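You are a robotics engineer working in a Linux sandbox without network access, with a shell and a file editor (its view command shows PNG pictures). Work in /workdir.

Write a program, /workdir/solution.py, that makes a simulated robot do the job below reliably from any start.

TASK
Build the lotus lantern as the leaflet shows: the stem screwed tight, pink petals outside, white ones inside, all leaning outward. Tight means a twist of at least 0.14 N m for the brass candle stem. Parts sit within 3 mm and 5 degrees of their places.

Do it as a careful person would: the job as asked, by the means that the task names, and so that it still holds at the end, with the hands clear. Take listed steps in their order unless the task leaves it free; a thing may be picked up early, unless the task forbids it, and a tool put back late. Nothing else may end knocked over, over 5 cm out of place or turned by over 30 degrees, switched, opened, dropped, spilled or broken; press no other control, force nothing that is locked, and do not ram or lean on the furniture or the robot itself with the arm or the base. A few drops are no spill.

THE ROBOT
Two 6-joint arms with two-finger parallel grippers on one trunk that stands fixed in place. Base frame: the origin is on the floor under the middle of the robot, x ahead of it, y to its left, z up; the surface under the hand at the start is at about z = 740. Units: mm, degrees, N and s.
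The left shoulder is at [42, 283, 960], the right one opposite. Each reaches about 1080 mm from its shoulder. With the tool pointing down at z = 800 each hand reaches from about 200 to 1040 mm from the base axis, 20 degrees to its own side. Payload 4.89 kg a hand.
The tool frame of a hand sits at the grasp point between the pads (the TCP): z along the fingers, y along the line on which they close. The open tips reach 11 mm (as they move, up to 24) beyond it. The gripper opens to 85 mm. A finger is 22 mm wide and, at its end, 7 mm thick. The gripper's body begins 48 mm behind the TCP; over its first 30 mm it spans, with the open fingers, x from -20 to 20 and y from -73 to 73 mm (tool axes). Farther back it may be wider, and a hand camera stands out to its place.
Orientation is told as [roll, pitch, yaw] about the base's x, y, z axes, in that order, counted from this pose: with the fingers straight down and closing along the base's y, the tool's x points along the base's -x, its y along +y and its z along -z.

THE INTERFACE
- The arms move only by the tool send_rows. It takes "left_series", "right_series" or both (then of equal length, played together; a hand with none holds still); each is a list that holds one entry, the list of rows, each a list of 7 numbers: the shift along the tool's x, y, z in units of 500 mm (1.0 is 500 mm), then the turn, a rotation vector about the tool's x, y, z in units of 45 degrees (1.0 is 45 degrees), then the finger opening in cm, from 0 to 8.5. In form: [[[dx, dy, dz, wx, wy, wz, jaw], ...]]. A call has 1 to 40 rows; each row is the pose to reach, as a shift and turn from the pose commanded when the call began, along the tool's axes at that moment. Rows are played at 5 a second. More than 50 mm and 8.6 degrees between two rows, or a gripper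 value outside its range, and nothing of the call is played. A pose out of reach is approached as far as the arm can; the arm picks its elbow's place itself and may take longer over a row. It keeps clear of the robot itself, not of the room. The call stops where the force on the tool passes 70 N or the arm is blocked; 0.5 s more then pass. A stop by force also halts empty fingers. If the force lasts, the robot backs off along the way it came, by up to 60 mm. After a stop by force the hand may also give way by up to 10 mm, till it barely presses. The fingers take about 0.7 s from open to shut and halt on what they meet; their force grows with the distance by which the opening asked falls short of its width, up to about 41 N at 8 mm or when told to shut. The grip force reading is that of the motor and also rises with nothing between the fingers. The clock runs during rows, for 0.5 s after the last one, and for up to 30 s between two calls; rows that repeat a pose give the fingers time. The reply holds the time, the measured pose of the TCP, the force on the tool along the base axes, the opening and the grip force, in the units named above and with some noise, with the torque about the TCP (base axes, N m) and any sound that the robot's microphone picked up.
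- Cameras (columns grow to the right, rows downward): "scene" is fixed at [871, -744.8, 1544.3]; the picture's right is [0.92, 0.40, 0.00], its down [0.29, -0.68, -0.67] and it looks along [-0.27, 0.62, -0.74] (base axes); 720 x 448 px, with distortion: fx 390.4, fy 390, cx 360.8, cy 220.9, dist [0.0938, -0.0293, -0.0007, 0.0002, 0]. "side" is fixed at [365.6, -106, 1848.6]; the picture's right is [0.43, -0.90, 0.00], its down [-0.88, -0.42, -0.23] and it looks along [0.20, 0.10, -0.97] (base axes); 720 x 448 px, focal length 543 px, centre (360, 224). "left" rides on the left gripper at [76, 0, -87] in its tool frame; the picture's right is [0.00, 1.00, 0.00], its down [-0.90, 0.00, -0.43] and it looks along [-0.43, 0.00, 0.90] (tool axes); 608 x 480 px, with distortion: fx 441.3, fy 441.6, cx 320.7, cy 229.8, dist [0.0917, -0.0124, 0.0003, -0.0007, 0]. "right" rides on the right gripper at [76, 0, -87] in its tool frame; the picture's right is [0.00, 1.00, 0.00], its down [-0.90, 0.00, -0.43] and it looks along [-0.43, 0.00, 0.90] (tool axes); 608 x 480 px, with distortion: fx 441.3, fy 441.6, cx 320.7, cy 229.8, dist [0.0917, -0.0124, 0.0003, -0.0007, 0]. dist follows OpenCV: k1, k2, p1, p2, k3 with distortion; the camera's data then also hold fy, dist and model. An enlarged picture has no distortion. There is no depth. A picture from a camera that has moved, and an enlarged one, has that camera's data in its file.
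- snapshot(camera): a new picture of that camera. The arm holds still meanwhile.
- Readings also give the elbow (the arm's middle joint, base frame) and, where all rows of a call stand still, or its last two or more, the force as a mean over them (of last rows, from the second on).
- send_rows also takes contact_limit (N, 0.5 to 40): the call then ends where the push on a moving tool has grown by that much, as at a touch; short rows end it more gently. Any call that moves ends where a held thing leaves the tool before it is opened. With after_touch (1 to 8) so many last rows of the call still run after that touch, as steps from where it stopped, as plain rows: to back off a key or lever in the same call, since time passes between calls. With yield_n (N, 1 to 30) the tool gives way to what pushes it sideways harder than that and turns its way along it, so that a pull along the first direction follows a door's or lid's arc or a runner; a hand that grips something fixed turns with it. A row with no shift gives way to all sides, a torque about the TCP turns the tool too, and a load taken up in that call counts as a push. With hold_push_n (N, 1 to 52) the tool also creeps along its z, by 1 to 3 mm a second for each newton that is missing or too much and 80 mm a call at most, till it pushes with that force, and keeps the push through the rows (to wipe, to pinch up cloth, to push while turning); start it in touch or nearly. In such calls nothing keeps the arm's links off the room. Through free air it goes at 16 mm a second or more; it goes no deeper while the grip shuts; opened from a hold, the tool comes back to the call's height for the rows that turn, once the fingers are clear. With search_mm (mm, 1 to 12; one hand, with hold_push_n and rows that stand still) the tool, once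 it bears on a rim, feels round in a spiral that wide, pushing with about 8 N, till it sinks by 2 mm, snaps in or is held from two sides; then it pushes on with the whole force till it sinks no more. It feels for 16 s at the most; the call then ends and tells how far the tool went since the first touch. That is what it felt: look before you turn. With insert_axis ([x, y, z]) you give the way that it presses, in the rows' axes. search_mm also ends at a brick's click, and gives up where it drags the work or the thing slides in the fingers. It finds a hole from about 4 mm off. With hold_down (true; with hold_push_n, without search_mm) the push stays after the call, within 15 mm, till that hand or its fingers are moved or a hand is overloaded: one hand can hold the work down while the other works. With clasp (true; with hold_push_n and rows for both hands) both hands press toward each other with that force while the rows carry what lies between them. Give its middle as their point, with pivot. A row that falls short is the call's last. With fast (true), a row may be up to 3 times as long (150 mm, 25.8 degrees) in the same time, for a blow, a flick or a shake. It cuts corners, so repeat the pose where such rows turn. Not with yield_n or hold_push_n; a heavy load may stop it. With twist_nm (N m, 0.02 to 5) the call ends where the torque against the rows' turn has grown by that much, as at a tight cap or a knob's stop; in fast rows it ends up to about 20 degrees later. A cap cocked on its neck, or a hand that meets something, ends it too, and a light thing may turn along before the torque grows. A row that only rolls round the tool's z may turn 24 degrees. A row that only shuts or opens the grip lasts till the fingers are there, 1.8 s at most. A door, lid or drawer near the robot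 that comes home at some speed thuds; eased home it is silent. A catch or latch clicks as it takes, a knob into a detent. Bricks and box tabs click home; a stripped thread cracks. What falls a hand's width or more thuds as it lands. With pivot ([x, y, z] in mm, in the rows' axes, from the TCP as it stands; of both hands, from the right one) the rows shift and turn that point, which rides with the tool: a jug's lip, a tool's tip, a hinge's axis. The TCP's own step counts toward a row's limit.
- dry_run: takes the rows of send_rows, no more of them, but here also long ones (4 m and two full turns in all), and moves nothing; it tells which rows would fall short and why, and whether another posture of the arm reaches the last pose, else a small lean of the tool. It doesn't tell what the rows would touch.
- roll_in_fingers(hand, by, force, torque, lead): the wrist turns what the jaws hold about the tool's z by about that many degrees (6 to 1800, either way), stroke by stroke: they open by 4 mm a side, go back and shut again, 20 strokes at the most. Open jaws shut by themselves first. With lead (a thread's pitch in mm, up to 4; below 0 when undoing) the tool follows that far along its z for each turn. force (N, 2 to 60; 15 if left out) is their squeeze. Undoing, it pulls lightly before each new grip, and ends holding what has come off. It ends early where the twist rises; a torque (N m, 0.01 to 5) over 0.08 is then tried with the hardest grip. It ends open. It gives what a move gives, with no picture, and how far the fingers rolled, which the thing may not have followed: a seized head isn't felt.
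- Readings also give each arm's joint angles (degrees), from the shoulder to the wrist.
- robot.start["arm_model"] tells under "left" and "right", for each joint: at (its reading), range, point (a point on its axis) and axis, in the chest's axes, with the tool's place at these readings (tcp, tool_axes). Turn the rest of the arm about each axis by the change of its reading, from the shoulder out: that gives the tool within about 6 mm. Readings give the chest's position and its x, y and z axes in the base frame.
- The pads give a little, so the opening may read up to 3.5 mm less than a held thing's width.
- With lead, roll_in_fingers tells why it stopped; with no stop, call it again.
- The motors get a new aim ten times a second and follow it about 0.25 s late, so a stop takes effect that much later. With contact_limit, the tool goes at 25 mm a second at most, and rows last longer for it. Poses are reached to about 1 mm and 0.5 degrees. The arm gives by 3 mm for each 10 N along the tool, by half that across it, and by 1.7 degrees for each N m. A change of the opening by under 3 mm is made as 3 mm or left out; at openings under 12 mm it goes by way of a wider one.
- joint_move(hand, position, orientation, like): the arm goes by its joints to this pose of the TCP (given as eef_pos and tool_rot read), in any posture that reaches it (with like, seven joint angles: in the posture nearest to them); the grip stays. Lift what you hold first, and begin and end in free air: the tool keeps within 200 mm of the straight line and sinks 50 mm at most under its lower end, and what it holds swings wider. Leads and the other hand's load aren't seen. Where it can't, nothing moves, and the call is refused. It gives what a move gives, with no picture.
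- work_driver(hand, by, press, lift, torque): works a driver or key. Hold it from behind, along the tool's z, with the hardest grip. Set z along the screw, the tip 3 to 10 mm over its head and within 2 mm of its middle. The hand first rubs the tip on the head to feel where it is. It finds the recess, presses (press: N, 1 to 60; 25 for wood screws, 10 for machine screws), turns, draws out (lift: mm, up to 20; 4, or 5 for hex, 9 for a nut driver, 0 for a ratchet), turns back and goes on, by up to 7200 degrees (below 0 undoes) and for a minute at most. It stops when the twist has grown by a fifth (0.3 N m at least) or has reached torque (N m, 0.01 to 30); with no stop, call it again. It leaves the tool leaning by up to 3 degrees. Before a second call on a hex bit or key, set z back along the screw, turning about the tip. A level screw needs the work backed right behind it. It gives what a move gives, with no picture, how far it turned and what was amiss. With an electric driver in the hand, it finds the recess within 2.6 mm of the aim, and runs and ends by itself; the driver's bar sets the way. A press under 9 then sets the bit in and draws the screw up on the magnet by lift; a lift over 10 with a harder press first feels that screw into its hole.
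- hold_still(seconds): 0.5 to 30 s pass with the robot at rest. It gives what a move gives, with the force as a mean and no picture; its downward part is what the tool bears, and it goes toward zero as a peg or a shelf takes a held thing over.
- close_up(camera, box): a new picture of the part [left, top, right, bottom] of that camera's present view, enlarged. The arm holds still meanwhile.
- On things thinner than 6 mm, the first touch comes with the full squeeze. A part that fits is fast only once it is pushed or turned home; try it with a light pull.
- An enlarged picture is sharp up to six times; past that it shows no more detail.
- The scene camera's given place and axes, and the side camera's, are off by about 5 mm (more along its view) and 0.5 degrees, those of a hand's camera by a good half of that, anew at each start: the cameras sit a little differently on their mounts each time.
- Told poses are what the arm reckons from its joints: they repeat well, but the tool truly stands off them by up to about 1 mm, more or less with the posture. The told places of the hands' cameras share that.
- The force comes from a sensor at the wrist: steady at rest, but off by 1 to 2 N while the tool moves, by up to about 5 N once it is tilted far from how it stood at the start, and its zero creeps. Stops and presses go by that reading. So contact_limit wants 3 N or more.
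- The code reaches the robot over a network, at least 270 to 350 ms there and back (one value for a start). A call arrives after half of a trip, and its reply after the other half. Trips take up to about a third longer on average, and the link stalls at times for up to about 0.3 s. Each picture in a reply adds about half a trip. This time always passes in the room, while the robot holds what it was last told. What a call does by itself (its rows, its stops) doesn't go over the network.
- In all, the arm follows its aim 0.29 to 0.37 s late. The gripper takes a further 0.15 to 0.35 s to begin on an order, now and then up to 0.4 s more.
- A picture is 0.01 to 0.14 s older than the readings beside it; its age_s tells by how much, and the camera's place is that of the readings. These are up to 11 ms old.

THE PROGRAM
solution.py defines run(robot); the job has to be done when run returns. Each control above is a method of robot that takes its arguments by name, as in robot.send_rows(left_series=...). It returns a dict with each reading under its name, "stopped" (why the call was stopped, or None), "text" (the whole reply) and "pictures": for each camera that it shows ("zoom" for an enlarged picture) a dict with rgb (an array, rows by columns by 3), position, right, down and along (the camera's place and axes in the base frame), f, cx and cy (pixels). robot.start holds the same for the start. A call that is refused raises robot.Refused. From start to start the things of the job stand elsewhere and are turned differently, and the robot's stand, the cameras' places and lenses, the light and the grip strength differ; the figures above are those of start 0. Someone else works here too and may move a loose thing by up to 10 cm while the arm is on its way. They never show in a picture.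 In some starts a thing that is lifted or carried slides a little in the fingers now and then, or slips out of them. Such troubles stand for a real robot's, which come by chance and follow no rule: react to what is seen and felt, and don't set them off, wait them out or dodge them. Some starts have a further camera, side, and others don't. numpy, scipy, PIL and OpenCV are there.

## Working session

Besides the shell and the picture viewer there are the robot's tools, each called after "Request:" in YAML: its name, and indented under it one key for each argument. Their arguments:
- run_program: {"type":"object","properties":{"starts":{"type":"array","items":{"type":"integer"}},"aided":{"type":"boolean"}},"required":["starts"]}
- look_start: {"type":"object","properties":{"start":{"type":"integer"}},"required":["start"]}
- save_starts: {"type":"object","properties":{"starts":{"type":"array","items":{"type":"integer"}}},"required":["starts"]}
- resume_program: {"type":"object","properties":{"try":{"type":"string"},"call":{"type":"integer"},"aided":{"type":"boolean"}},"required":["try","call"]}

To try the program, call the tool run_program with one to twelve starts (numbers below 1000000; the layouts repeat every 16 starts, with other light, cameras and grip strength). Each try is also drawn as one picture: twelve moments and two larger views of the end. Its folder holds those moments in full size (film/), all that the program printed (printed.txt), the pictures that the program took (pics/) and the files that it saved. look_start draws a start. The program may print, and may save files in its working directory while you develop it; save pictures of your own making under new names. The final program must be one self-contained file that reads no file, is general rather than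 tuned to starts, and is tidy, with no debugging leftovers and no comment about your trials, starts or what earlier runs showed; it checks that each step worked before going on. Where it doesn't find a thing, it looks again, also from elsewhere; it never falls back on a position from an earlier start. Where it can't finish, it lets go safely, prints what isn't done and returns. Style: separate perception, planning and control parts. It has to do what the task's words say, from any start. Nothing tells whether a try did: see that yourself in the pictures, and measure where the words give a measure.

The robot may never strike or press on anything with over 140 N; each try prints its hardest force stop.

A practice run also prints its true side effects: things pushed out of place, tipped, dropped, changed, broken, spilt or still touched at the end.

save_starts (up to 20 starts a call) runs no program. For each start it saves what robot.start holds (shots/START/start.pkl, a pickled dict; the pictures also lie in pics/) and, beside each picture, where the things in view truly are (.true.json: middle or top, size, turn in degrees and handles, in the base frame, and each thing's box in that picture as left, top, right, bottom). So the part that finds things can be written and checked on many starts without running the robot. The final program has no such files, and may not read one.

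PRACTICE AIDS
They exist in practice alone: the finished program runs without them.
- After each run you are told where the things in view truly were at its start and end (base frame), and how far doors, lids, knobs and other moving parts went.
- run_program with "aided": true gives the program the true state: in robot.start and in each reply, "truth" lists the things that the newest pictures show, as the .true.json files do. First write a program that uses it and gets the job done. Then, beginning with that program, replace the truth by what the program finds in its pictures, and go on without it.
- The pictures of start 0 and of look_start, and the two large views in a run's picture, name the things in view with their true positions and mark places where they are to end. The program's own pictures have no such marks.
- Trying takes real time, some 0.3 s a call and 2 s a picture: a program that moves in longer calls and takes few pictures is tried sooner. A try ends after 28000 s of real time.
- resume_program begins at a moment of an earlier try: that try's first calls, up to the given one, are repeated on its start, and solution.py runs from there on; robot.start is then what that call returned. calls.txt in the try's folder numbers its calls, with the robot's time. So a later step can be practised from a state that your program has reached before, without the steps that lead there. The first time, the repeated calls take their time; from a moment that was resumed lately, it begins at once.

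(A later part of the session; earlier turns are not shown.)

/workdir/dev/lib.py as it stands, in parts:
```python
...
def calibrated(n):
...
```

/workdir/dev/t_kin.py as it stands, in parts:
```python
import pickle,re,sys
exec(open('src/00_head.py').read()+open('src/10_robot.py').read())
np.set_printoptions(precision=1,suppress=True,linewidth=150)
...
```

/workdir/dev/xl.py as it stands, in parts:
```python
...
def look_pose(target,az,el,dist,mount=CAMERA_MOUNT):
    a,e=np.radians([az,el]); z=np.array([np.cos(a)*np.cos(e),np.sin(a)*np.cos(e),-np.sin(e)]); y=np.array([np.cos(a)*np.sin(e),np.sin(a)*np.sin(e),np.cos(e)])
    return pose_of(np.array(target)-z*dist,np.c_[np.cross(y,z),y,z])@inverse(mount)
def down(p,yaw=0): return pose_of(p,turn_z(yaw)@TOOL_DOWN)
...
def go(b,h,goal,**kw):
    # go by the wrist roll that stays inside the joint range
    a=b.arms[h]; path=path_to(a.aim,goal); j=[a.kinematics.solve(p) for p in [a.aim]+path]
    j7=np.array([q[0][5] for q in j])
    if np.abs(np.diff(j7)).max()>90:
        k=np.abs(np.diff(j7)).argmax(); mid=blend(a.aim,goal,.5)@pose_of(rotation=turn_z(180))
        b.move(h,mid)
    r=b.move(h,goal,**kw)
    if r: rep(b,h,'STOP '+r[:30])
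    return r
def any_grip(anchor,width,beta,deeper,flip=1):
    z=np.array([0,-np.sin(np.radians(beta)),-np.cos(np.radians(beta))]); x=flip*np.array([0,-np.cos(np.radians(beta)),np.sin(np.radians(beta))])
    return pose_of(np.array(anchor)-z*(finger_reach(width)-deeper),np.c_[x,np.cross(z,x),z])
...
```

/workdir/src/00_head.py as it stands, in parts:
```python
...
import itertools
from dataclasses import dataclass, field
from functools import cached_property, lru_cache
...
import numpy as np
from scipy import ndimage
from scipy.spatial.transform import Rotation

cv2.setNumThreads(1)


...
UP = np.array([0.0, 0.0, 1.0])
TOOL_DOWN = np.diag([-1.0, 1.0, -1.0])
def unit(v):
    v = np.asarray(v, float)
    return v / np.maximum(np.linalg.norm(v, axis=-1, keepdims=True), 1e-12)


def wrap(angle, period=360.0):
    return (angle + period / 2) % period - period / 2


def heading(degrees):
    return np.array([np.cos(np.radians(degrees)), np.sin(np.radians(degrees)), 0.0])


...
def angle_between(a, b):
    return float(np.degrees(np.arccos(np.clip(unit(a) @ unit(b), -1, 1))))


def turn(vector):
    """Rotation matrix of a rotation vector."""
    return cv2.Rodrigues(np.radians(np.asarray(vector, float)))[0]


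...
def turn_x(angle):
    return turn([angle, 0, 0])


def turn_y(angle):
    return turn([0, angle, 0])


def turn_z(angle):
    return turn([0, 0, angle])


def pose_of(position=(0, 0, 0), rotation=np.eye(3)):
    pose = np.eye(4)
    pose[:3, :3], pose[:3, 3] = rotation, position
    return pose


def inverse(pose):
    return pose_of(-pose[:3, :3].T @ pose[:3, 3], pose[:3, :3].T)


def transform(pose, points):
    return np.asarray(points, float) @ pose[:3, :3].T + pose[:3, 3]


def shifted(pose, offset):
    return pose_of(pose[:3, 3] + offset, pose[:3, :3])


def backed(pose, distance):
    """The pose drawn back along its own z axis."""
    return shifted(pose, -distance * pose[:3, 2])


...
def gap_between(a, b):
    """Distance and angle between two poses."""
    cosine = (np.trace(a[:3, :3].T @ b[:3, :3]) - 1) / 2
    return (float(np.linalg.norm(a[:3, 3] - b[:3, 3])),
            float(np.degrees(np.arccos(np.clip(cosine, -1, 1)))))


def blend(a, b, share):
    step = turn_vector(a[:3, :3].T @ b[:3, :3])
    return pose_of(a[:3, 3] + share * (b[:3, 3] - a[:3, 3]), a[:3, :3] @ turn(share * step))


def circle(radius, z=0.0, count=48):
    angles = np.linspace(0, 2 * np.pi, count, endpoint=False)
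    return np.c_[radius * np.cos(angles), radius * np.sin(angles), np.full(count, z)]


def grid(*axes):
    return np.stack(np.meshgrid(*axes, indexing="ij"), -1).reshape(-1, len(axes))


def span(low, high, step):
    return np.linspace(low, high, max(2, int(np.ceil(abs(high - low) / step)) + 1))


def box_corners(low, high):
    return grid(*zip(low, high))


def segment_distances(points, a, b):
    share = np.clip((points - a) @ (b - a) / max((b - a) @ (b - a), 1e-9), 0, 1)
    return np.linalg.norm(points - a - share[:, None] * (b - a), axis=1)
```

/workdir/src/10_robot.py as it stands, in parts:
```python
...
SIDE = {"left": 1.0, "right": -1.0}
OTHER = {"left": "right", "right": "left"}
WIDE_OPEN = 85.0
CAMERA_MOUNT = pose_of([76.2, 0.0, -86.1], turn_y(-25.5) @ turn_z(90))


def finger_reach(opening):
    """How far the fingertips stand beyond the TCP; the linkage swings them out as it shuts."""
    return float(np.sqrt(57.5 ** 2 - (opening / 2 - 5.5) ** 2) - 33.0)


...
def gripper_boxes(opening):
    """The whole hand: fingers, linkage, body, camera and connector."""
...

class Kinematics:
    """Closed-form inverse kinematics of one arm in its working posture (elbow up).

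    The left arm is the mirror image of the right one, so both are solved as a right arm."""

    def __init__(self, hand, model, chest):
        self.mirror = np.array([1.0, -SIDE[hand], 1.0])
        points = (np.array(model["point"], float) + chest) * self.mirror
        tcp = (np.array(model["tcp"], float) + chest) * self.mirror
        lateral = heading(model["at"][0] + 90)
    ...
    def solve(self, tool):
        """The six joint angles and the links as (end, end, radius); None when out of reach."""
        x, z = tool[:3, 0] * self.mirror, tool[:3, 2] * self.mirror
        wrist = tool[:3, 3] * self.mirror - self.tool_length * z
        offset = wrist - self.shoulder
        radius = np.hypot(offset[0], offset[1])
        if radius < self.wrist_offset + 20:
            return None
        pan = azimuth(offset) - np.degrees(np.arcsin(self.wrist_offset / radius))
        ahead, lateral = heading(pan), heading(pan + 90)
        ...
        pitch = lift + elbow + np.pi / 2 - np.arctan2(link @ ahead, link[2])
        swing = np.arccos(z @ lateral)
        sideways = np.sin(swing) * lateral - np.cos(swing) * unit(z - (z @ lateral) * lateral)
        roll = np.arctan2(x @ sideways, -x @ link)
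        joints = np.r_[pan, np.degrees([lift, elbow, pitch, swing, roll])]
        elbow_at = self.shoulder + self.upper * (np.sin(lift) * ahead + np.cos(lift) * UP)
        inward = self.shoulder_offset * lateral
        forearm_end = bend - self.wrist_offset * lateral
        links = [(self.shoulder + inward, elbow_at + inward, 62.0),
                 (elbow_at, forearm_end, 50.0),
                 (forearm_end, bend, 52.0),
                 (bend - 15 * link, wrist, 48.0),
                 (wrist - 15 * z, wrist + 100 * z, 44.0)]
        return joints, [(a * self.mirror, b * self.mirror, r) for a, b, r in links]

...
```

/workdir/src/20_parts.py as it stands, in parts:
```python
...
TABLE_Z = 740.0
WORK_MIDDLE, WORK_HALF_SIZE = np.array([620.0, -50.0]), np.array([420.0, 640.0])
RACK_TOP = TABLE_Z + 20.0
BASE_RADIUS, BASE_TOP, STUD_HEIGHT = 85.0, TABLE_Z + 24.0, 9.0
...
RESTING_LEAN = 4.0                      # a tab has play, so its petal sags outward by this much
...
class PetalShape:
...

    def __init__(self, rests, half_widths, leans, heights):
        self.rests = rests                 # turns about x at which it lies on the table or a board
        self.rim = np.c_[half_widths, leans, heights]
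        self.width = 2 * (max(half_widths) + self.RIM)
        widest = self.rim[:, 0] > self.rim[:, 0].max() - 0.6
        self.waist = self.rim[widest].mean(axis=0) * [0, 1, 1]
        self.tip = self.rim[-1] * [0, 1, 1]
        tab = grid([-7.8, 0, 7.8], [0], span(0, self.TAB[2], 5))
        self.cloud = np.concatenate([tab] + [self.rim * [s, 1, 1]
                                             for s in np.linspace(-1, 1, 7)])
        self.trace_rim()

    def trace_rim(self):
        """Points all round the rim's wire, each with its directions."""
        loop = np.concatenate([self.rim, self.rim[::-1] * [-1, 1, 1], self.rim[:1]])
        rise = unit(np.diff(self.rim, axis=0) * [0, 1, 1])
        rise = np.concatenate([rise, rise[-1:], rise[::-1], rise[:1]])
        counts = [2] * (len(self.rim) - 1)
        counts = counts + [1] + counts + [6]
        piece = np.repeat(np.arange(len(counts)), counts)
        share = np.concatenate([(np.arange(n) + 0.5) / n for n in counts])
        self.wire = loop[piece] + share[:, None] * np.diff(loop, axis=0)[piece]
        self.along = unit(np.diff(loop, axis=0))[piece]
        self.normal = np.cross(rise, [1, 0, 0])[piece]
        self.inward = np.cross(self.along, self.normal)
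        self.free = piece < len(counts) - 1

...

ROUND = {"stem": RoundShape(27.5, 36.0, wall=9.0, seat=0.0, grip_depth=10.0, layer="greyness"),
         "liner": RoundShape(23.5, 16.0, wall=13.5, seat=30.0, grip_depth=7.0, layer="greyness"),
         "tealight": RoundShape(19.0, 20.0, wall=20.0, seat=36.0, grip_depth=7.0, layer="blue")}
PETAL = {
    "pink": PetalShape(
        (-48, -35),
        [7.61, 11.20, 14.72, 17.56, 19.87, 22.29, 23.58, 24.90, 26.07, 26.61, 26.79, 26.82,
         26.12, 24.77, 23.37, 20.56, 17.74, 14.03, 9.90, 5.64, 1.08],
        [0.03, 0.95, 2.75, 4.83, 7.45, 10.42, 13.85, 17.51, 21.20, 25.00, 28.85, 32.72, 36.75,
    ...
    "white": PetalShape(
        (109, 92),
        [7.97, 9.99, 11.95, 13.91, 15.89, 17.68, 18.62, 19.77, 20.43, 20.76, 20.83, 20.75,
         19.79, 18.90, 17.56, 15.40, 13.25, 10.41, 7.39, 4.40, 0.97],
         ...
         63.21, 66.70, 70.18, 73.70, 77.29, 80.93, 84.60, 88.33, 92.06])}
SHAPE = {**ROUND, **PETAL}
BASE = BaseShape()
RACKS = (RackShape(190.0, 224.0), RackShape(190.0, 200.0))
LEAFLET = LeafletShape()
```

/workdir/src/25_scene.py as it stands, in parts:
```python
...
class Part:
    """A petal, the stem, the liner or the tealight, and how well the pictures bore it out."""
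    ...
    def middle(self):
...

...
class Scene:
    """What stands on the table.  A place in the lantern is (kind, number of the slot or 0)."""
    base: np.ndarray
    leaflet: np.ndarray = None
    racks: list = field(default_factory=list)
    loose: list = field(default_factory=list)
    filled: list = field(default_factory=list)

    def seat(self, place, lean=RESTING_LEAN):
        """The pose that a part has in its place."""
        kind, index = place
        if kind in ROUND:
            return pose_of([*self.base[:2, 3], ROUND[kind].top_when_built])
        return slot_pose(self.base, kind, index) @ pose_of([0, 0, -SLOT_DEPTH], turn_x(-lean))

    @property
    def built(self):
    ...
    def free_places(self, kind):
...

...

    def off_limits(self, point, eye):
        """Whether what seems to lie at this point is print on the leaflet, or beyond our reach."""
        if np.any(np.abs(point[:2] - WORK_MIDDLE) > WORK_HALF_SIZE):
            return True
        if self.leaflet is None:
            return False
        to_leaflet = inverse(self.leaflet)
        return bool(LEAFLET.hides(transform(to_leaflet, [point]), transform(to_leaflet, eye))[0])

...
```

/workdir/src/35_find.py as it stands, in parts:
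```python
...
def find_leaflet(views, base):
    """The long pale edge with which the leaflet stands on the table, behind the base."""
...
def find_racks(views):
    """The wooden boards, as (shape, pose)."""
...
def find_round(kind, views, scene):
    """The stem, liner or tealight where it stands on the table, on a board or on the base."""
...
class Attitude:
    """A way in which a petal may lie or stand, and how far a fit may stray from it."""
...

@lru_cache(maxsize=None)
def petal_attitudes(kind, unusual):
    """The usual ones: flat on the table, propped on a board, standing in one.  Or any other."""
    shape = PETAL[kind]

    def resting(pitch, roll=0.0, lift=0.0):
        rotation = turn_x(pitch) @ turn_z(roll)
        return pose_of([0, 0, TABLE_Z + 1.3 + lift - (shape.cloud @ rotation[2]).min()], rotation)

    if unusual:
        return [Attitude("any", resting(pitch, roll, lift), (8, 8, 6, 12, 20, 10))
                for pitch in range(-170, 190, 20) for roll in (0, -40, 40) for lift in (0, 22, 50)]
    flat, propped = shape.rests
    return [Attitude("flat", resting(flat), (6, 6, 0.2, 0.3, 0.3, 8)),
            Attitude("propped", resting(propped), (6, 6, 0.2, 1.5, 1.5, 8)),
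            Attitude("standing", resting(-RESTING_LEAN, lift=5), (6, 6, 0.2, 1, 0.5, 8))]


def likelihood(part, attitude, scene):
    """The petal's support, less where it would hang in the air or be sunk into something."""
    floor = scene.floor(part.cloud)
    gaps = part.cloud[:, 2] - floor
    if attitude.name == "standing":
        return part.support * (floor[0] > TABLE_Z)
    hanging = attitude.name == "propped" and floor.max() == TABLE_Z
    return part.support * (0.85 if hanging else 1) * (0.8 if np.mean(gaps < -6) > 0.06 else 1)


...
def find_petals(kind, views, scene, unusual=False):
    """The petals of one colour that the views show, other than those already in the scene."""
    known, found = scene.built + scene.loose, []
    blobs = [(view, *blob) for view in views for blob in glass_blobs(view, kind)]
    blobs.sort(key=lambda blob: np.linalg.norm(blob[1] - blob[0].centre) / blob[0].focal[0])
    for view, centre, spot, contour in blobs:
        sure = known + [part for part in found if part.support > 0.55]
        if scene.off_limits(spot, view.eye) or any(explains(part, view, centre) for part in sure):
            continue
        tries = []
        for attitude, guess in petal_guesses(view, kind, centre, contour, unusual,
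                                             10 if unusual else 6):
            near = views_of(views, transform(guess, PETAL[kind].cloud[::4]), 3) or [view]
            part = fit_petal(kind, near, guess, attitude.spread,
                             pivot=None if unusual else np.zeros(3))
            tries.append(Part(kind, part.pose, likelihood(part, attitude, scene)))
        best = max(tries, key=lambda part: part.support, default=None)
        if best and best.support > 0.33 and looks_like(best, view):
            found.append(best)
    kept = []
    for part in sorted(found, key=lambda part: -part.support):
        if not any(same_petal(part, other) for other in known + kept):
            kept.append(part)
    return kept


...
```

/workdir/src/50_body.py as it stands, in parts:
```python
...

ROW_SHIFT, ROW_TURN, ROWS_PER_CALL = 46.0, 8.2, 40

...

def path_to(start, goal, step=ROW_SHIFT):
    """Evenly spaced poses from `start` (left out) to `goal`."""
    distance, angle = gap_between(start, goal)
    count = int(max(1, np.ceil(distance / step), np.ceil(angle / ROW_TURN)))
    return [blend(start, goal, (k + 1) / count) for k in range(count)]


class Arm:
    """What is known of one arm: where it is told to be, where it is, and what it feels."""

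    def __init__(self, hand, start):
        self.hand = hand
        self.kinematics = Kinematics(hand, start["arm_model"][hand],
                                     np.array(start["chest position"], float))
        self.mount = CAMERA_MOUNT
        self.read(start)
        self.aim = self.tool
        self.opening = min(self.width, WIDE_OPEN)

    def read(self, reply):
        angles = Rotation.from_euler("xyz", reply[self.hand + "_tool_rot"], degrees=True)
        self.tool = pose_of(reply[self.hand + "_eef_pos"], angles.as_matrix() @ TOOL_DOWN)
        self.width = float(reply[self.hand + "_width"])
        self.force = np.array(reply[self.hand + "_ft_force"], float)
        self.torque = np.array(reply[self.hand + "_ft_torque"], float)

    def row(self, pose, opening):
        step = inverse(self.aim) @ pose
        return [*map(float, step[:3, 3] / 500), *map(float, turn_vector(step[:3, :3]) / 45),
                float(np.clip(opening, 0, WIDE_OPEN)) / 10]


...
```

```bash
cd /workdir; python3 - <<'E'
r=open('src/10_robot.py').read()
r=r.replace('''class Kinematics:
    """Closed''','''@lru_cache(maxsize=None)
def hand_points(opening):
    """Points all through the hand, and which of them belong to the fingers' ends."""
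    groups = [grid(*(span(low, high, 6 if slim else 19) for low, high in box.T))
              for box, slim in zip(gripper_boxes(opening), SLIM_BOXES)]
    return np.concatenate(groups), np.repeat(SLIM_BOXES, [len(group) for group in groups])


@dataclass
class Posture:
    """An arm's joint angles, balls that cover its links, and its leeway in degrees."""
    joints: np.ndarray
    balls: np.ndarray
    radii: np.ndarray
    leeway: float

    @property
    def roll(self):
        return self.joints[5]


class Kinematics:
    """Closed''')
r=r.replace('''CAMERA_MOUNT = pose_of([76.2, 0.0, -86.1], turn_y(-25.5) @ turn_z(90))
''','''CAMERA_MOUNT = pose_of([76.2, 0.0, -86.1], turn_y(-25.5) @ turn_z(90))
SLIM_BOXES = np.array([True, True, False] * 2 + [False] * 5)        # which of gripper_boxes()
HAND_OUTLINE = np.concatenate([box_corners((-21, -75, -100), (21, 75, 20)),
                               box_corners((-59, -22, -128), (104, 22, -80))])
''')
r=r.replace('''        """The six joint angles and the links as (end, end, radius); None when out of reach."""''','''        """The posture that puts the tool at this pose; None when it is out of reach."""''')
a=r.index('        links = [(self.shoulder + inward')
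r=r[:a]+'''        links = [(self.shoulder + inward, elbow_at + inward, 62.0, 8),
                 (elbow_at, forearm_end, 50.0, 9),
                 (forearm_end, bend, 52.0, 4),
                 (bend - 15 * link, wrist, 48.0, 4),
                 (wrist - 15 * z, wrist + 100 * z, 44.0, 4)]
        balls = np.concatenate([np.linspace(a, b, count) for a, b, _, count in links])
        radii = np.concatenate([[radius] * count for _, _, radius, count in links])
        hand = transform(tool, HAND_OUTLINE) * self.mirror
        from_trunk = min(np.min(balls[-12:, 0] - radii[-12:]) - 30, hand[:, 0].min() - 90,
                         segment_distances(hand, *links[0][:2]).min() - 85)
        leeway = min(np.min(joints - self.limits[:, 0]), np.min(self.limits[:, 1] - joints),
                     joints[2] - 14, 159 - joints[2], joints[4] - 20, 160 - joints[4],
                     from_trunk / 3)
        return Posture(joints, balls * self.mirror, radii, float(leeway))
'''
open('src/10_robot.py','w').write(r)
h=open('src/00_head.py').read()
h=h.replace('''from scipy import ndimage
''','''from scipy import ndimage
from scipy.optimize import linear_sum_assignment
from scipy.spatial import cKDTree
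from scipy.spatial.distance import cdist
''')
h=h.replace('''def segment_distances(''','''def box_distances(points, low, high):
    """How far points are from a box along its axes; negative inside."""
    return np.maximum(low - points, points - high).max(axis=-1)


def segment_distances(''')
open('src/00_head.py','w').write(h)
p=open('src/20_parts.py').read()
p=p.replace('''    def __init__(self, rests, half_widths, leans, heights):
        self.rests = rests                 # turns about x at which it lies on the table or a board
        self.rim = np.c_[half_widths, leans, heights]
        self.width = 2 * (max(half_widths) + self.RIM)
''','''    def __init__(self, width, rests, half_widths, leans, heights):
        self.width = width                 # as the fingers feel it
        self.rests = rests                 # turns about x: flat on the table, propped on a board
        self.rim = np.c_[half_widths, leans, heights]
''').replace('''        (-48, -35),
''','''        53.4, (-48, -35),
''').replace('''        (109, 92),
''','''        41.3, (109, 92),
''').replace("grip_depth=10.0","grip_depth=13.0")
p=p.replace('''SHAPE = {**ROUND, **PETAL}
''','''SHAPE = {**ROUND, **PETAL}              # in the order of the leaflet
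''')
p=p.replace('''    def trace_rim(self):''','''    def resting(self, rotation, floor=TABLE_Z):
        """The pose, at the origin of the floor plan, in which it touches a floor so turned."""
        return pose_of([0, 0, floor + self.RIM - (self.cloud @ rotation[2]).min()], rotation)

    def trace_rim(self):''')
open('src/20_parts.py','w').write(p)
f=open('src/35_find.py').read()
a=f.index('    def resting(pitch, roll=0.0, lift=0.0):'); b=f.index('def likelihood(')
f=f[:a]+'''    if unusual:
        return [Attitude("any", shape.resting(turn_x(pitch) @ turn_z(roll), TABLE_Z + lift),
                         (8, 8, 6, 12, 20, 10))
                for pitch in range(-170, 190, 20) for roll in (0, -40, 40) for lift in (0, 22, 50)]
    flat, propped, standing = (turn_x(pitch) for pitch in (*shape.rests, -RESTING_LEAN))
    return [Attitude("flat", shape.resting(flat), (6, 6, 0.2, 0.3, 0.3, 8)),
            Attitude("propped", shape.resting(propped), (6, 6, 0.2, 1.5, 1.5, 8)),
            Attitude("on board", shape.resting(flat, RACK_TOP), (6, 6, 0.2, 0.3, 0.3, 8)),
            Attitude("standing", shape.resting(standing, TABLE_Z + 5), (6, 6, 0.2, 1, 0.5, 8))]


'''+f[b:]
f=f.replace('''    shape = PETAL[kind]

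    if unusual:''','''    shape = PETAL[kind]
    if unusual:''').replace('"""The usual ones: flat on the table, propped on a board, standing in one.  Or any other."""','"""The usual ones, on the table or a board; or those in which a fall may leave it."""')
f=f.replace('''        return part.support * (floor[0] > TABLE_Z)
''','''        return part.support * (floor[0] > TABLE_Z)
    if attitude.name == "on board":
        return part.support * (0.95 if np.mean(floor > TABLE_Z) > 0.7 else 0.0)
''').replace("10 if unusual else 6","10 if unusual else 7")
open('src/35_find.py','w').write(f)
s=open('src/25_scene.py').read()
s=s.replace('''    filled: list = field(default_factory=list)
''','''    filled: list = field(default_factory=list)
    ground: np.ndarray = None           # outline of an area that is known to be table
''')
s=s.replace('''    def off_limits(''','''    def outline_ground(self):
        """Whatever lies between things that stand on the table is table, too."""
        points = [transform(self.base, circle(BASE_RADIUS)), *([part.middle] for part in self.loose),
                  *(transform(pose, shape.points) for shape, pose in self.racks)]
        if self.leaflet is not None:
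            points.append(transform(self.leaflet, [[0, s * LEAFLET.HALF_WIDTH, 0] for s in (1, -1)]))
        self.ground = cv2.convexHull(np.concatenate(points)[:, :2].astype(np.float32))

    def spots(self, step, inset):
        """A grid of points on the table, this far or more from the end of the known ground."""
        low, high = WORK_MIDDLE - WORK_HALF_SIZE, WORK_MIDDLE + WORK_HALF_SIZE
        points = grid(span(low[0], high[0], step), span(low[1], high[1], step), [TABLE_Z])
        return points[[cv2.pointPolygonTest(self.ground, (float(x), float(y)), True) >= inset
                       for x, y, _ in points]]

    def off_limits(''')
open('src/25_scene.py','w').write(s)
E
cat > src/40_room.py <<'E'
# ======================================================================================
# Planning: keeping clear of things on the way
# ======================================================================================

FAR = 40.0                              # a clearance that is plenty
TRAVEL_CLEARANCE = 18.0
LEAST_LEEWAY = 3.0
ROW_SHIFT, ROW_TURN = 46.0, 8.2


@dataclass
class Load:
    """A part in a hand, with its pose in the tool frame and the width that the fingers feel."""
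    kind: str
    pose: np.ndarray
    width: float

    def cloud(self, tool):
        return transform(tool @ self.pose, SHAPE[self.kind].cloud)

    def tool_for(self, pose):
        return pose @ inverse(self.pose)


def figure_of(kinematics, tool, opening, load=None):
    """An arm as balls (x, y, z, radius), for the other arm to keep off."""
    hand = transform(tool, hand_points(round(opening))[0])
    balls = [np.c_[hand, np.full(len(hand), 3.0)]]
    posture = kinematics.solve(tool)
    if posture:
        balls.append(np.c_[posture.balls, posture.radii + 10])
    if load:
        cloud = load.cloud(tool)
        balls.append(np.c_[cloud, np.zeros(len(cloud))])
    return np.concatenate(balls)


class Room:
    """What an arm has to keep off: the things of a scene, and perhaps the other arm."""

    def __init__(self, scene, without=(), figure=np.zeros((0, 4))):
        parts = [part for part in scene.built + scene.loose if part not in without]
        self.drums = np.array([(*scene.base[:2, 3], BASE_RADIUS, BASE_TOP)]
                              + [(*part.pose[:2, 3], ROUND[part.kind].radius, part.pose[2, 3])
                                 for part in parts if part.kind in ROUND])
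        self.racks = [(inverse(pose), np.r_[shape.half, 0]) for shape, pose in scene.racks]
        self.to_leaflet = None if scene.leaflet is None else inverse(scene.leaflet)
        petals = np.concatenate([part.cloud for part in parts if part.kind in PETAL]
                                + [np.zeros((1, 3))])
        self.points = np.concatenate([petals, figure[:, :3]])
        self.radii = np.concatenate([np.full(len(petals), 0.5), figure[:, 3]])
        self.tree = cKDTree(self.points)

    def solid_distances(self, points):
        """From the base, the round parts, the boards, the leaflet, the wall and the next desk."""
        x, y, z = points.T
        gaps = [np.maximum(cdist(points[:, :2], self.drums[:, :2]) - self.drums[:, 2],
                           z[:, None] - self.drums[:, 3]).min(axis=1),
                np.maximum(WORK_HALF_SIZE[1] - np.abs(y - WORK_MIDDLE[1]), z - TABLE_Z - 70)]
        gaps += [box_distances(transform(to_rack, points), -half - 100 * UP, half)
                 for to_rack, half in self.racks]
        if self.to_leaflet is not None:
            x, y, z = transform(self.to_leaflet, points).T
            depth, _, height = LEAFLET.TOP
            face = (z * depth - x * height) / np.hypot(depth, height)
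            gaps += [np.max([face, np.abs(y) - LEAFLET.HALF_WIDTH, z - height], axis=0) - 4,
                     LEAFLET.WALL - x]
        return np.min(gaps, axis=0)

    def distance_to(self, cloud):
        return min(self.solid_distances(cloud).min(), self.tree.query(cloud)[0].min() - 2)

    def clearance(self, kinematics, tool, opening, load=None):
        """The least gap around the arm, the hand and its load; negative where they don't fit.

        The fingers' ends may go close to things and right down to the table, the rest may not."""
        posture = kinematics.solve(tool)
        if posture is None or posture.leeway < 0:
            return -FAR
        points, slim = hand_points(round(opening))
        hand, boxes = transform(tool, points), gripper_boxes(opening)
        local = transform(inverse(tool), self.points)
        near = box_distances(local, boxes.min(axis=(0, 1)), boxes.max(axis=(0, 1))) < FAR + self.radii
        gaps = [self.solid_distances(hand) - 3 * ~slim,
                hand[:, 2] - TABLE_Z + np.where(slim, 5, -3),
                box_distances(local[near, None], boxes[:, 0], boxes[:, 1])
                - self.radii[near, None] - 3 * ~SLIM_BOXES,
                np.minimum(self.solid_distances(posture.balls), posture.balls[:, 2] - TABLE_Z)
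                - posture.radii - 8,
                (cdist(posture.balls, self.points) - self.radii).min(axis=1) - posture.radii - 8]
        if load:
            cloud = load.cloud(tool)
            gaps += [self.distance_to(cloud), cloud[:, 2] - TABLE_Z]
        return min(np.min(gap, initial=FAR) for gap in gaps)

    def clearance_along(self, kinematics, tools, opening, load=None, enough=0.0):
        """The least clearance at these poses; it gives up at the first one below `enough`."""
        least = FAR
        for tool in tools:
            least = min(least, self.clearance(kinematics, tool, opening, load))
            if least < enough:
                break
        return least


def line(start, goal, step=ROW_SHIFT):
    """Evenly spaced poses on the shortest way from `start` (left out) to `goal`."""
    distance, angle = gap_between(start, goal)
    count = int(max(1, np.ceil(distance / step), np.ceil(angle / ROW_TURN)))
    return [blend(start, goal, (k + 1) / count) for k in range(count)]


def glide(kinematics, start, goal):
    """Like line(), but the wrist rolls the way round that its range allows.  None if it can't."""
    ends = [kinematics.solve(pose) for pose in (start, goal)]
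    if None in ends:
        return None
    swing = unit(np.cross(start[:3, 2], goal[:3, 2])) * angle_between(start[:3, 2], goal[:3, 2])
    count = len(line(start, goal))
    while count < 150:
        path = [start]
        for share in np.arange(1, count + 1) / count:
            pose = pose_of(start[:3, 3] + share * (goal - start)[:3, 3],
                           turn(share * swing) @ start[:3, :3])
            posture = kinematics.solve(pose)
            if posture is None:
                return None
            roll = ends[0].roll + share * (ends[1].roll - ends[0].roll)
            path.append(pose @ pose_of(rotation=turn_z(roll - posture.roll)))
        excess = max(gap_between(a, b)[1] for a, b in zip(path, path[1:])) / ROW_TURN
        if excess <= 1:
            return path[1:-1] + [goal]
        count = int(np.ceil(count * excess))
    return None


def raised(pose, height):
    return shifted(pose, max(0.0, height - pose[2, 3]) * UP)


def route(room, kinematics, start, goal, opening, load=None):
    """The lowest clear way up, across and down to the goal; None if there is none."""
    need = min(TRAVEL_CLEARANCE,
               room.clearance_along(kinematics, [start, goal], opening, load, -FAR) - 2)
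    if room.clearance(kinematics, goal, opening, load) < 0:
        return None
    ends = [(raised(start, height), raised(goal, height))
            for height in (0, *(TABLE_Z + np.array([130, 170, 220, 290, 400])))]
    ways = [[*pair] for pair in ends]
    ways += [[a, pose_of(halfway, blend(a, b, 0.5)[:3, :3]), b] for a, b in ends[3:]
             for halfway in ([520, (a[1, 3] + b[1, 3]) / 2, max(a[2, 3], b[2, 3])],)]
    for way in ways:
        path = []
        for a, b in zip([start] + way, way + [goal]):
            leg = [] if gap_between(a, b) < (0.1, 0.1) else glide(kinematics, a, b)
            if leg is None:
                break
            path += path[-1:] * bool(leg) + leg
        else:
            between = [blend(a, b, 0.5) for a, b in zip([start] + path, path)]
            if room.clearance_along(kinematics, path + between, opening, load, need) >= need:
                return path or [goal]
    return None


def camera_tool(target, bearing, dip, distance, mount=CAMERA_MOUNT):
    """The tool pose from which a hand's camera looks at a target, along this bearing and dip."""
    along = np.cos(np.radians(dip)) * heading(bearing) - np.sin(np.radians(dip)) * UP
    right = heading(bearing + 90)
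    camera = pose_of(target - distance * along, np.c_[right, np.cross(along, right), along])
    return camera @ inverse(mount)
E
cat > src/45_jobs.py <<'E'
# ======================================================================================
# Planning: which part next, by which hand and with which grip
# ======================================================================================

FINGER_PLAY = 9.0                       # the fingers come and go this much wider than the part
LOOK_BACK = 70.0                        # a hand looks at a part from this far before its grip
HOVER = 100.0                           # a petal arrives this high over its seat
TIP_HEIGHT = 1.0                        # of the fingertips over what a part lies on
LANTERN_BERTH = 235.0                   # other work is done this far from the lantern's middle
SETTING_LEANS = {"pink": (-20, -10, -30, 0, -40), "white": (15, 25, 5, 35)}
NO_WAY = 1e4


@dataclass(frozen=True)
class Grip:
    """A way to hold a part.

    Styles: "rim" round a round part; "waist" by a petal's edges, fit for setting it in;
    "tab" by the ends of its tab, fit for handing it over; "across" only to move it away.
    The angle is the hand's lean in a petal's frame, or its yaw over a round part."""
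    kind: str
    style: str
    angle: float
    camera_inside: bool = True
    cost: float = 0.0

    @property
    def width(self):
        return 16.0 if self.style == "tab" else SHAPE[self.kind].width

    @property
    def opening(self):
        return self.width + FINGER_PLAY

    @property
    def depths(self):
        """How far the fingertips should reach past the point that they hold, and at least."""
        if self.style == "rim":
            return ROUND[self.kind].grip_depth, 5.0
        return {"waist": (9.0, 5.0), "tab": (6.5, 1.5), "across": (7.0, 1.5)}[self.style]

    @cached_property
    def pose(self):
        """Of the tool in the part's frame."""
        if self.style == "rim":
            pose = pose_of(rotation=turn_z(self.angle) @ TOOL_DOWN)
        else:
            pose = pose_of([0, 0, 7] if self.style == "tab" else PETAL[self.kind].waist,
                           turn_x(-self.angle) @ turn_z(90 if self.camera_inside else -90)
                           @ TOOL_DOWN)
        return backed(pose, finger_reach(self.width) - self.depths[0])

    @property
    def load(self):
        return Load(self.kind, inverse(self.pose), self.width)


@lru_cache(maxsize=None)
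def setting_grips(kind):
    if kind in ROUND:
        return [Grip(kind, "rim", yaw, cost=abs(yaw) / 90) for yaw in range(-165, 180, 15)]
    return [Grip(kind, "waist", lean, inside, 1.5 * rank + (0 if inside else 14))
            for rank, lean in enumerate(SETTING_LEANS[kind]) for inside in (True, False)]


def pitch_of(pose):
    return float(np.degrees(np.arctan2(pose[2, 1], pose[2, 2])))


def upright_grips(part, style):
    """Grips from about straight above on a petal as it lies."""
    return [Grip(part.kind, style, round(pitch_of(part.pose) + tilt), inside,
                 abs(tilt) / 6 + inside)
            for tilt in (0, -12, 12, -24, 24) for inside in (False, True)]


def tightness(clearance):
    """The cost of having this little room."""
    return NO_WAY if clearance < 0.3 else 4 * max(0.0, 3.8 - clearance)


def strain(kinematics, tool):
    """The cost of a posture near the arm's limits."""
    posture = kinematics.solve(tool)
    if posture is None or posture.leeway < LEAST_LEEWAY:
        return NO_WAY
    return 0.3 * max(0.0, 14 - posture.leeway)


def lies_under(lower, upper):
    """Whether one part would lift the other one with it."""
    near = cdist(lower.cloud[:, :2], upper.cloud[:, :2]) < 3.5
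    above = (upper.cloud[:, 2] - lower.cloud[:, 2:])[near]
    return len(above) > 5 and above.mean() > 0


@dataclass
class Pick:
    part: Part
    hand: str
    grip: Grip
    tool: np.ndarray
    cost: float


@dataclass
class Job:
    """Take a part; perhaps hand it over at a meeting pose; set it in its place, or else aside."""
    pick: Pick
    place: tuple = None
    second_grip: Grip = None
    meeting: np.ndarray = None


class Planner:
    def __init__(self, kinematics):
        self.kinematics = kinematics
        self.failed_picks, self.failed_settings = [], []

    # ---- taking a part

    def pick(self, scene, room, part, hand, grip):
        """The pick with this hand and grip, or None if there is no room for it."""
        tool = part.pose @ grip.pose
        if tool[2, 2] > -0.55:
            return None
        outer = grip.opening / 2 + 7
        tips = transform(tool, grid([-11, 0, 11], [-outer, -grip.width / 2, grip.width / 2, outer],
                                    [finger_reach(grip.width)]))
        lack = max(0.0, TIP_HEIGHT - np.min(tips[:, 2] - scene.floor(tips))) / -tool[2, 2]
        tool, kinematics = backed(tool, lack), self.kinematics[hand]
        lookout = backed(tool, LOOK_BACK)
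        cost = max(strain(kinematics, tool), strain(kinematics, lookout))
        if lack > grip.depths[0] - grip.depths[1] or cost >= NO_WAY:
            return None
        way = [backed(tool, back) for back in (0, 10, 25, 45)] + [shifted(tool, 55 * UP)]
        cost += tightness(room.clearance_along(kinematics, way, grip.opening))
        if cost >= NO_WAY or room.clearance(kinematics, lookout, WIDE_OPEN) < 2:
            return None
        cost += grip.cost + 0.5 * lack - SIDE[hand] * tool[1, 3] / 250
        cost += sum(3 + 12 * (old.hand == hand and gap_between(old.tool, tool)[1] < 8)
                    for old in self.failed_picks
                    if np.linalg.norm(old.part.middle - part.middle) < 12)
        return Pick(part, hand, grip, tool, cost)

    def picks(self, scene, room, part, grips):
        found = [self.pick(scene, room, part, hand, grip) for hand in HANDS for grip in grips]
        return sorted(filter(None, found), key=lambda pick: pick.cost)

    def useful_picks(self, scene, room, part):
        """Picks after which the part can go to the lantern."""
        tabs = upright_grips(part, "tab") if part.kind in PETAL else []
        return self.picks(scene, room, part, setting_grips(part.kind) + tabs)

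    # ---- setting it in

    def setting_cost(self, scene, room, hand, load, place):
        kinematics = self.kinematics[hand]
        tool = load.tool_for(scene.seat(place, lean=0))
        way = ([shifted(tool, height * UP) for height in (0, 15, 35, 60, HOVER)]
               + [backed(tool, back) for back in (15, 35, LOOK_BACK)])
        cost = max(strain(kinematics, pose) for pose in (tool, way[4], way[-1]))
        if cost < NO_WAY:
            cost += tightness(room.clearance_along(kinematics, way, load.width + FINGER_PLAY))
        return cost + 8 * self.failed_settings.count((hand, place))

    def round_seat(self, scene, hand, load):
        """The pose for a round part in its place that suits the hand best; it may turn at will."""
        room, seat = Room(scene), scene.seat((load.kind, 0))
        kinematics = self.kinematics[hand]

        def cost(pose):
            tool = load.tool_for(pose)
            return (strain(kinematics, tool) + gap_between(tool, pose_of(rotation=TOOL_DOWN))[1] / 30
                    + tightness(room.clearance(kinematics, tool, WIDE_OPEN)))
        return min((seat @ pose_of(rotation=turn_z(yaw)) for yaw in range(0, 360, 15)), key=cost)

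    def meeting_pose(self, scene, pick, second_grip):
        """Where, over the table and off the lantern, a petal can pass from hand to hand."""
        giver, taker = pick.hand, OTHER[pick.hand]
        held = inverse(pick.part.pose) @ pick.tool
        apart = wrap(pick.grip.angle - second_grip.angle)
        attitude = (turn_z(0 if apart * SIDE[giver] > 0 else 180)
                    @ turn_x(second_grip.angle + apart / 2))
        spots = scene.spots(70, 30)
        from_lantern = np.linalg.norm(spots[:, :2] - scene.base[:2, 3], axis=1)
        detour = np.linalg.norm(spots - pick.part.middle, axis=1) + from_lantern
        spots = spots[np.argsort(detour + 10 * np.maximum(LANTERN_BERTH - from_lantern, 0))][:24]
        room = Room(scene, [pick.part])
        for yaws in ((0, -20, 20), (-45, 45, -70, 70)):
            for spot, height, yaw in itertools.product(spots, (75, 130), yaws):
                pose = pose_of(spot + height * UP, turn_z(yaw) @ attitude)
                ways = {hand: [backed(pose @ grip, back) for back in (0, 35, LOOK_BACK)]
                        for hand, grip in ((giver, held), (taker, second_grip.pose))}
                if (all(strain(self.kinematics[hand], tool) < 2
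                        for hand in HANDS for tool in ways[hand][::2])
                        and all(room.clearance_along(self.kinematics[hand], ways[hand], 65,
                                                     enough=20) >= 20 for hand in HANDS)
                        and self.hands_pass(scene, pick, second_grip, ways)):
                    return pose
        return None

    def hands_pass(self, scene, pick, second_grip, ways):
        """Whether each hand can come and go while the other one holds the petal."""
        openings = {pick.hand: pick.grip.opening, OTHER[pick.hand]: second_grip.opening}
        for hand, other in OTHER.items():
            figure = figure_of(self.kinematics[other], ways[other][0], openings[other])
            if Room(scene, [pick.part], figure).clearance_along(
                    self.kinematics[hand], ways[hand], openings[hand]) < 4:
                return False
        return True

    def petal_job(self, scene, parts):
        """Shares the free slots out among the loose petals, and returns the job to begin with."""
        room, kind = Room(scene), parts[0].kind
        places, grips = scene.free_places(kind), setting_grips(kind)
        setting = {(hand, grip, place): self.setting_cost(scene, room, hand, grip.load, place)
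                   for hand in HANDS for grip in grips for place in places}
        options = {}
        for i, part in enumerate(parts):
            picks = self.useful_picks(scene, room, part)
            for j, place in enumerate(places):
                way = np.linalg.norm(scene.seat(place)[:3, 3] - part.middle) / 150
                jobs = [(way + pick.cost + setting[pick.hand, pick.grip, place], Job(pick, place))
                        for pick in picks if pick.grip.style == "waist"]
                jobs += [(way + 16 + pick.cost + grip.cost + setting[OTHER[pick.hand], grip, place],
                          Job(pick, place, grip))
                         for pick in picks if pick.grip.style == "tab" for grip in grips]
                options[i, j] = sorted((job for job in jobs if job[0] < NO_WAY / 2),
                                       key=lambda job: job[0])
        costs = np.array([[options[i, j][0][0] if options[i, j] else 100.0
                           for j in range(len(places))] for i in range(len(parts))])
        shares = set(zip(*linear_sum_assignment(costs + self.doubts(parts)[:, None])))
        hurry = self.urgencies(scene, parts)
        for i, j in sorted(options, key=lambda ij: (-hurry[ij[0]] + costs[ij] / 10
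                                                    + 3 * (ij not in shares))):
            for _, job in options[i, j][:4]:
                if job.second_grip:
                    job.meeting = self.meeting_pose(scene, job.pick, job.second_grip)
                if job.second_grip is None or job.meeting is not None:
                    return job
        return None

    @staticmethod
    def doubts(parts):
        return np.array([60 * max(0.0, 0.5 - part.support) for part in parts])

    def urgencies(self, scene, parts):
        """Petals near the lantern go first, those that lie under others or are in doubt last."""
        return [-np.linalg.norm(part.middle - scene.base[:3, 3]) / 200 - doubt / 5
                - 10 * any(lies_under(part, other) for other in scene.loose if other is not part)
                for part, doubt in zip(parts, self.doubts(parts))]

    # ---- moving it out of the way

    def crowds_lantern(self, scene, part):
        """Whether a petal is in the way of the pink ones, or would be out of reach beside them."""
        distance = np.linalg.norm(part.cloud[:, :2] - scene.base[:2, 3], axis=1).min()
        if not BASE_RADIUS - 5 < distance < LANTERN_BERTH - 20:
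            return distance <= BASE_RADIUS - 5
        grown = replace(scene, loose=[], filled=scene.filled + scene.free_places("pink"))
        if Room(grown).tree.query(part.cloud)[0].min() < 18:
            return True
        best = [min((pick.cost for pick in self.useful_picks(state, Room(state), part)),
                    default=NO_WAY) for state in (replace(scene, loose=[]), grown)]
        return best[1] > best[0] + 9

    def resting_place(self, scene, hand, load, near):
        """A free place on the table or a board where the hand can lay its load down."""
        room, kinematics = Room(scene), self.kinematics[hand]
        if load.kind in ROUND:
            rest = pose_of((TABLE_Z + ROUND[load.kind].height) * UP)
        else:
            shape = PETAL[load.kind]
            lean = pitch_of(load.pose) + 180
            pitch = min(shape.rests[0] + np.array([0, 180]), key=lambda p: abs(wrap(p - lean)) + (
                40 if p != shape.rests[0] else 0))
            rest = shape.resting(turn_x(lean + np.clip(wrap(pitch - lean), -48, 48)))
            rest = shifted(rest, -transform(rest, shape.waist) * [1, 1, 0])
        spots = scene.spots(25, 35)
        spots = spots[np.linalg.norm(spots[:, :2] - scene.base[:2, 3], axis=1) > LANTERN_BERTH]
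        spots[:, 2] = scene.floor(spots) - TABLE_Z
        spots = spots[np.argsort(np.linalg.norm(spots - near, axis=1) + 5 * spots[:, 2])]
        free = room.tree.query(spots + TABLE_Z * UP)[0]
        for berth in (30, 16):
            for spot, yaw in itertools.product(spots[free > berth + 15], range(0, 360, 30)):
                pose = pose_of(spot, turn_z(yaw)) @ rest
                if self.is_free(scene, room, Part(load.kind, pose), berth):
                    way = [shifted(load.tool_for(pose), up * UP) for up in (3, 30, 60)]
                    if strain(kinematics, way[0]) < 1 and room.clearance_along(
                            kinematics, way, load.width + FINGER_PLAY, enough=3) >= 3:
                        return pose
        return None

    @staticmethod
    def is_free(scene, room, part, berth):
        """Whether a part would lie on one level, with this much room all round it."""
        around = (part.cloud[::6, None] + circle(berth, count=8)).reshape(-1, 3)
        floor = scene.floor(around)
        if floor.min() != floor.max() or floor[0] == BASE_TOP:
            return False
        around[:, 2] = floor + 6
        return (room.solid_distances(around).min() > 0
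                and room.tree.query(part.cloud)[0].min() > berth)

    def clearing_job(self, scene, parts):
        """A job that moves one of these parts to a free place."""
        room = Room(scene)
        for part in sorted(parts, key=lambda part: any(
                lies_under(part, other) for other in scene.loose if other is not part)):
            grips = setting_grips(part.kind)
            if part.kind in PETAL:
                grips = upright_grips(part, "tab") + upright_grips(part, "across") + grips
            for pick in self.picks(scene, room, part, grips):
                return Job(pick)
        return None

    # ---- the order of things

    def next_job(self, scene, kind):
        """The next job towards having the parts of this kind in their places."""
        parts = [part for part in scene.loose if part.kind == kind]
        job = None
        if kind in ROUND:
            for part in parts:
                picks = self.useful_picks(scene, Room(scene), part)
                job = Job(picks[0], (kind, 0)) if picks else None
        elif parts:
            crowding = [part for part in scene.loose if part.kind in PETAL
                        and scene.free_places("pink") and self.crowds_lantern(scene, part)]
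            if [part.kind for part in crowding] == [kind]:
                job = self.petal_job(scene, crowding)
            job = job or self.clearing_job(scene, sorted(crowding, key=lambda p: p.kind == kind))
            job = job or self.petal_job(scene, parts) or self.clearing_job(scene, parts)
        neighbours = [other for other in scene.loose if other.kind != kind and any(
            cdist(other.cloud, part.cloud).min() < 45 for part in parts)]
        return job or self.clearing_job(scene, neighbours)
E
sed -i 's/from dataclasses import dataclass, field/from dataclasses import dataclass, field, replace/' src/00_head.py
python3 - <<'E'
b=open('/workdir/src/50_body.py').read()
a=b.index('def path_to('); c=b.index('class Arm:')
b=b[:a]+b[c:]
b=b.replace('ROW_SHIFT, ROW_TURN, ROWS_PER_CALL = 46.0, 8.2, 40','ROWS_PER_CALL = 40').replace('path_to(','line(')
open('/workdir/src/50_body.py','w').write(b)
E
cat >> dev/lib.py <<'E'
def scene_of(n):
    f='/tmp/scene%d.pkl'%n
    if not os.path.exists(f):
        vs,cal,base,m,k=calibrated(n); sc=Scene(base,find_leaflet(vs,base),find_racks(vs))
        sc.loose=[find_round(k,vs,sc) for k in ROUND]
        for k in PETAL: sc.loose+=find_petals(k,vs,sc)
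        pickle.dump((sc.base,sc.leaflet,[(RACKS.index(s),p) for s,p in sc.racks],[(p.kind,p.pose,p.support) for p in sc.loose]),open(f,'wb'))
    b,l,r,ps=pickle.load(open(f,'rb')); sc=Scene(b,l,[(RACKS[i],p) for i,p in r],[Part(*p) for p in ps]); sc.outline_ground(); return sc
def kin_of(n):
    st=pickle.load(open('/workdir/shots/%d/start.pkl'%n,'rb'))
    return {h:Kinematics(h,st['arm_model'][h],np.array(st['chest position'],float)) for h in HANDS}
E
cat > dev/t_plan.py <<'E'
exec(open('/workdir/dev/lib.py').read())
import time
for n in map(int,sys.argv[1:]):
    sc=scene_of(n); P=Planner(kin_of(n)); out=[]; t0=time.process_time()
    for kind in SHAPE:
        while sc.free_places(kind) and len(out)<25:
            job=P.next_job(sc,kind)
            if job is None: out.append('STUCK '+kind+str([p.middle.round() for p in sc.loose if p.kind==kind])); break
            p=job.pick; sc.loose.remove(p.part)
            s='%s:%s%s%d%s(%.0f)'%(p.part.kind[0],p.hand[0].upper(),p.grip.style[0],p.grip.angle,'' if p.grip.camera_inside else 'o',p.cost)
            if job.place is None:
                pose=P.resting_place(sc,p.hand,Load(p.part.kind,inverse(p.tool)@p.part.pose,p.grip.width),p.part.middle)
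                s+='ASIDE%s'%(None if pose is None else (p.part.middle[:2].round(),pose[:3,3].round(),round(pitch_of(pose))),)
                if pose is not None: sc.loose.append(Part(p.part.kind,pose))
            else:
                if job.second_grip: s+='>%d%s'%(job.second_grip.angle,'' if job.second_grip.camera_inside else 'o')
                if kind in PETAL:
                    h=OTHER[p.hand] if job.second_grip else p.hand
                    c=P.setting_cost(sc,Room(sc),h,(job.second_grip or p.grip).load,job.place)
                    if c>1: s+='[%.0f]'%c
                sc.filled.append(job.place)
            out.append(s)
    print(n,'%.0fs'%(time.process_time()-t0),' '.join(out),flush=True)
E
cat > /tmp/t1.py <<'E'
exec(open('/workdir/dev/lib.py').read()); exec(open('/workdir/dev/xl.py').read())
K=kin_of(0)
for h in HANDS:
    a=down([600,100,900]); print([K[h].solve(a@pose_of(rotation=turn_z(r))).roll for r in (0,20)])
print(np.abs(Grip('pink','waist',-20).pose-any_grip(PETAL['pink'].waist,53.4,-20,9)).max(),np.abs(Grip('white','tab',109,False).pose-any_grip([0,0,7],16,109,6.5,-1)).max())
print(np.abs(camera_tool(np.array([600,0,800.]),70,55,200)-look_pose([600,0,800],70,55,200)).max())
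for g in (Grip('pink','waist',-20),Grip('pink','waist',-20,False),Grip('white','tab',109,False),Grip('white','tab',109,True)): print(g.angle,wrap(pitch_of(g.load.pose)+180))
E
OMP_NUM_THREADS=1 python3 /tmp/t1.py
```

```text
[np.float64(18.333608608686287), np.float64(-1.6663913913137067)]
[np.float64(33.62182538994752), np.float64(53.62182538994751)]
6.123233995736766e-17 6.123233995736766e-17
1.1102230246251565e-16
-20 -20.0
-20 -20.0
109 109.0
109 109.0
```

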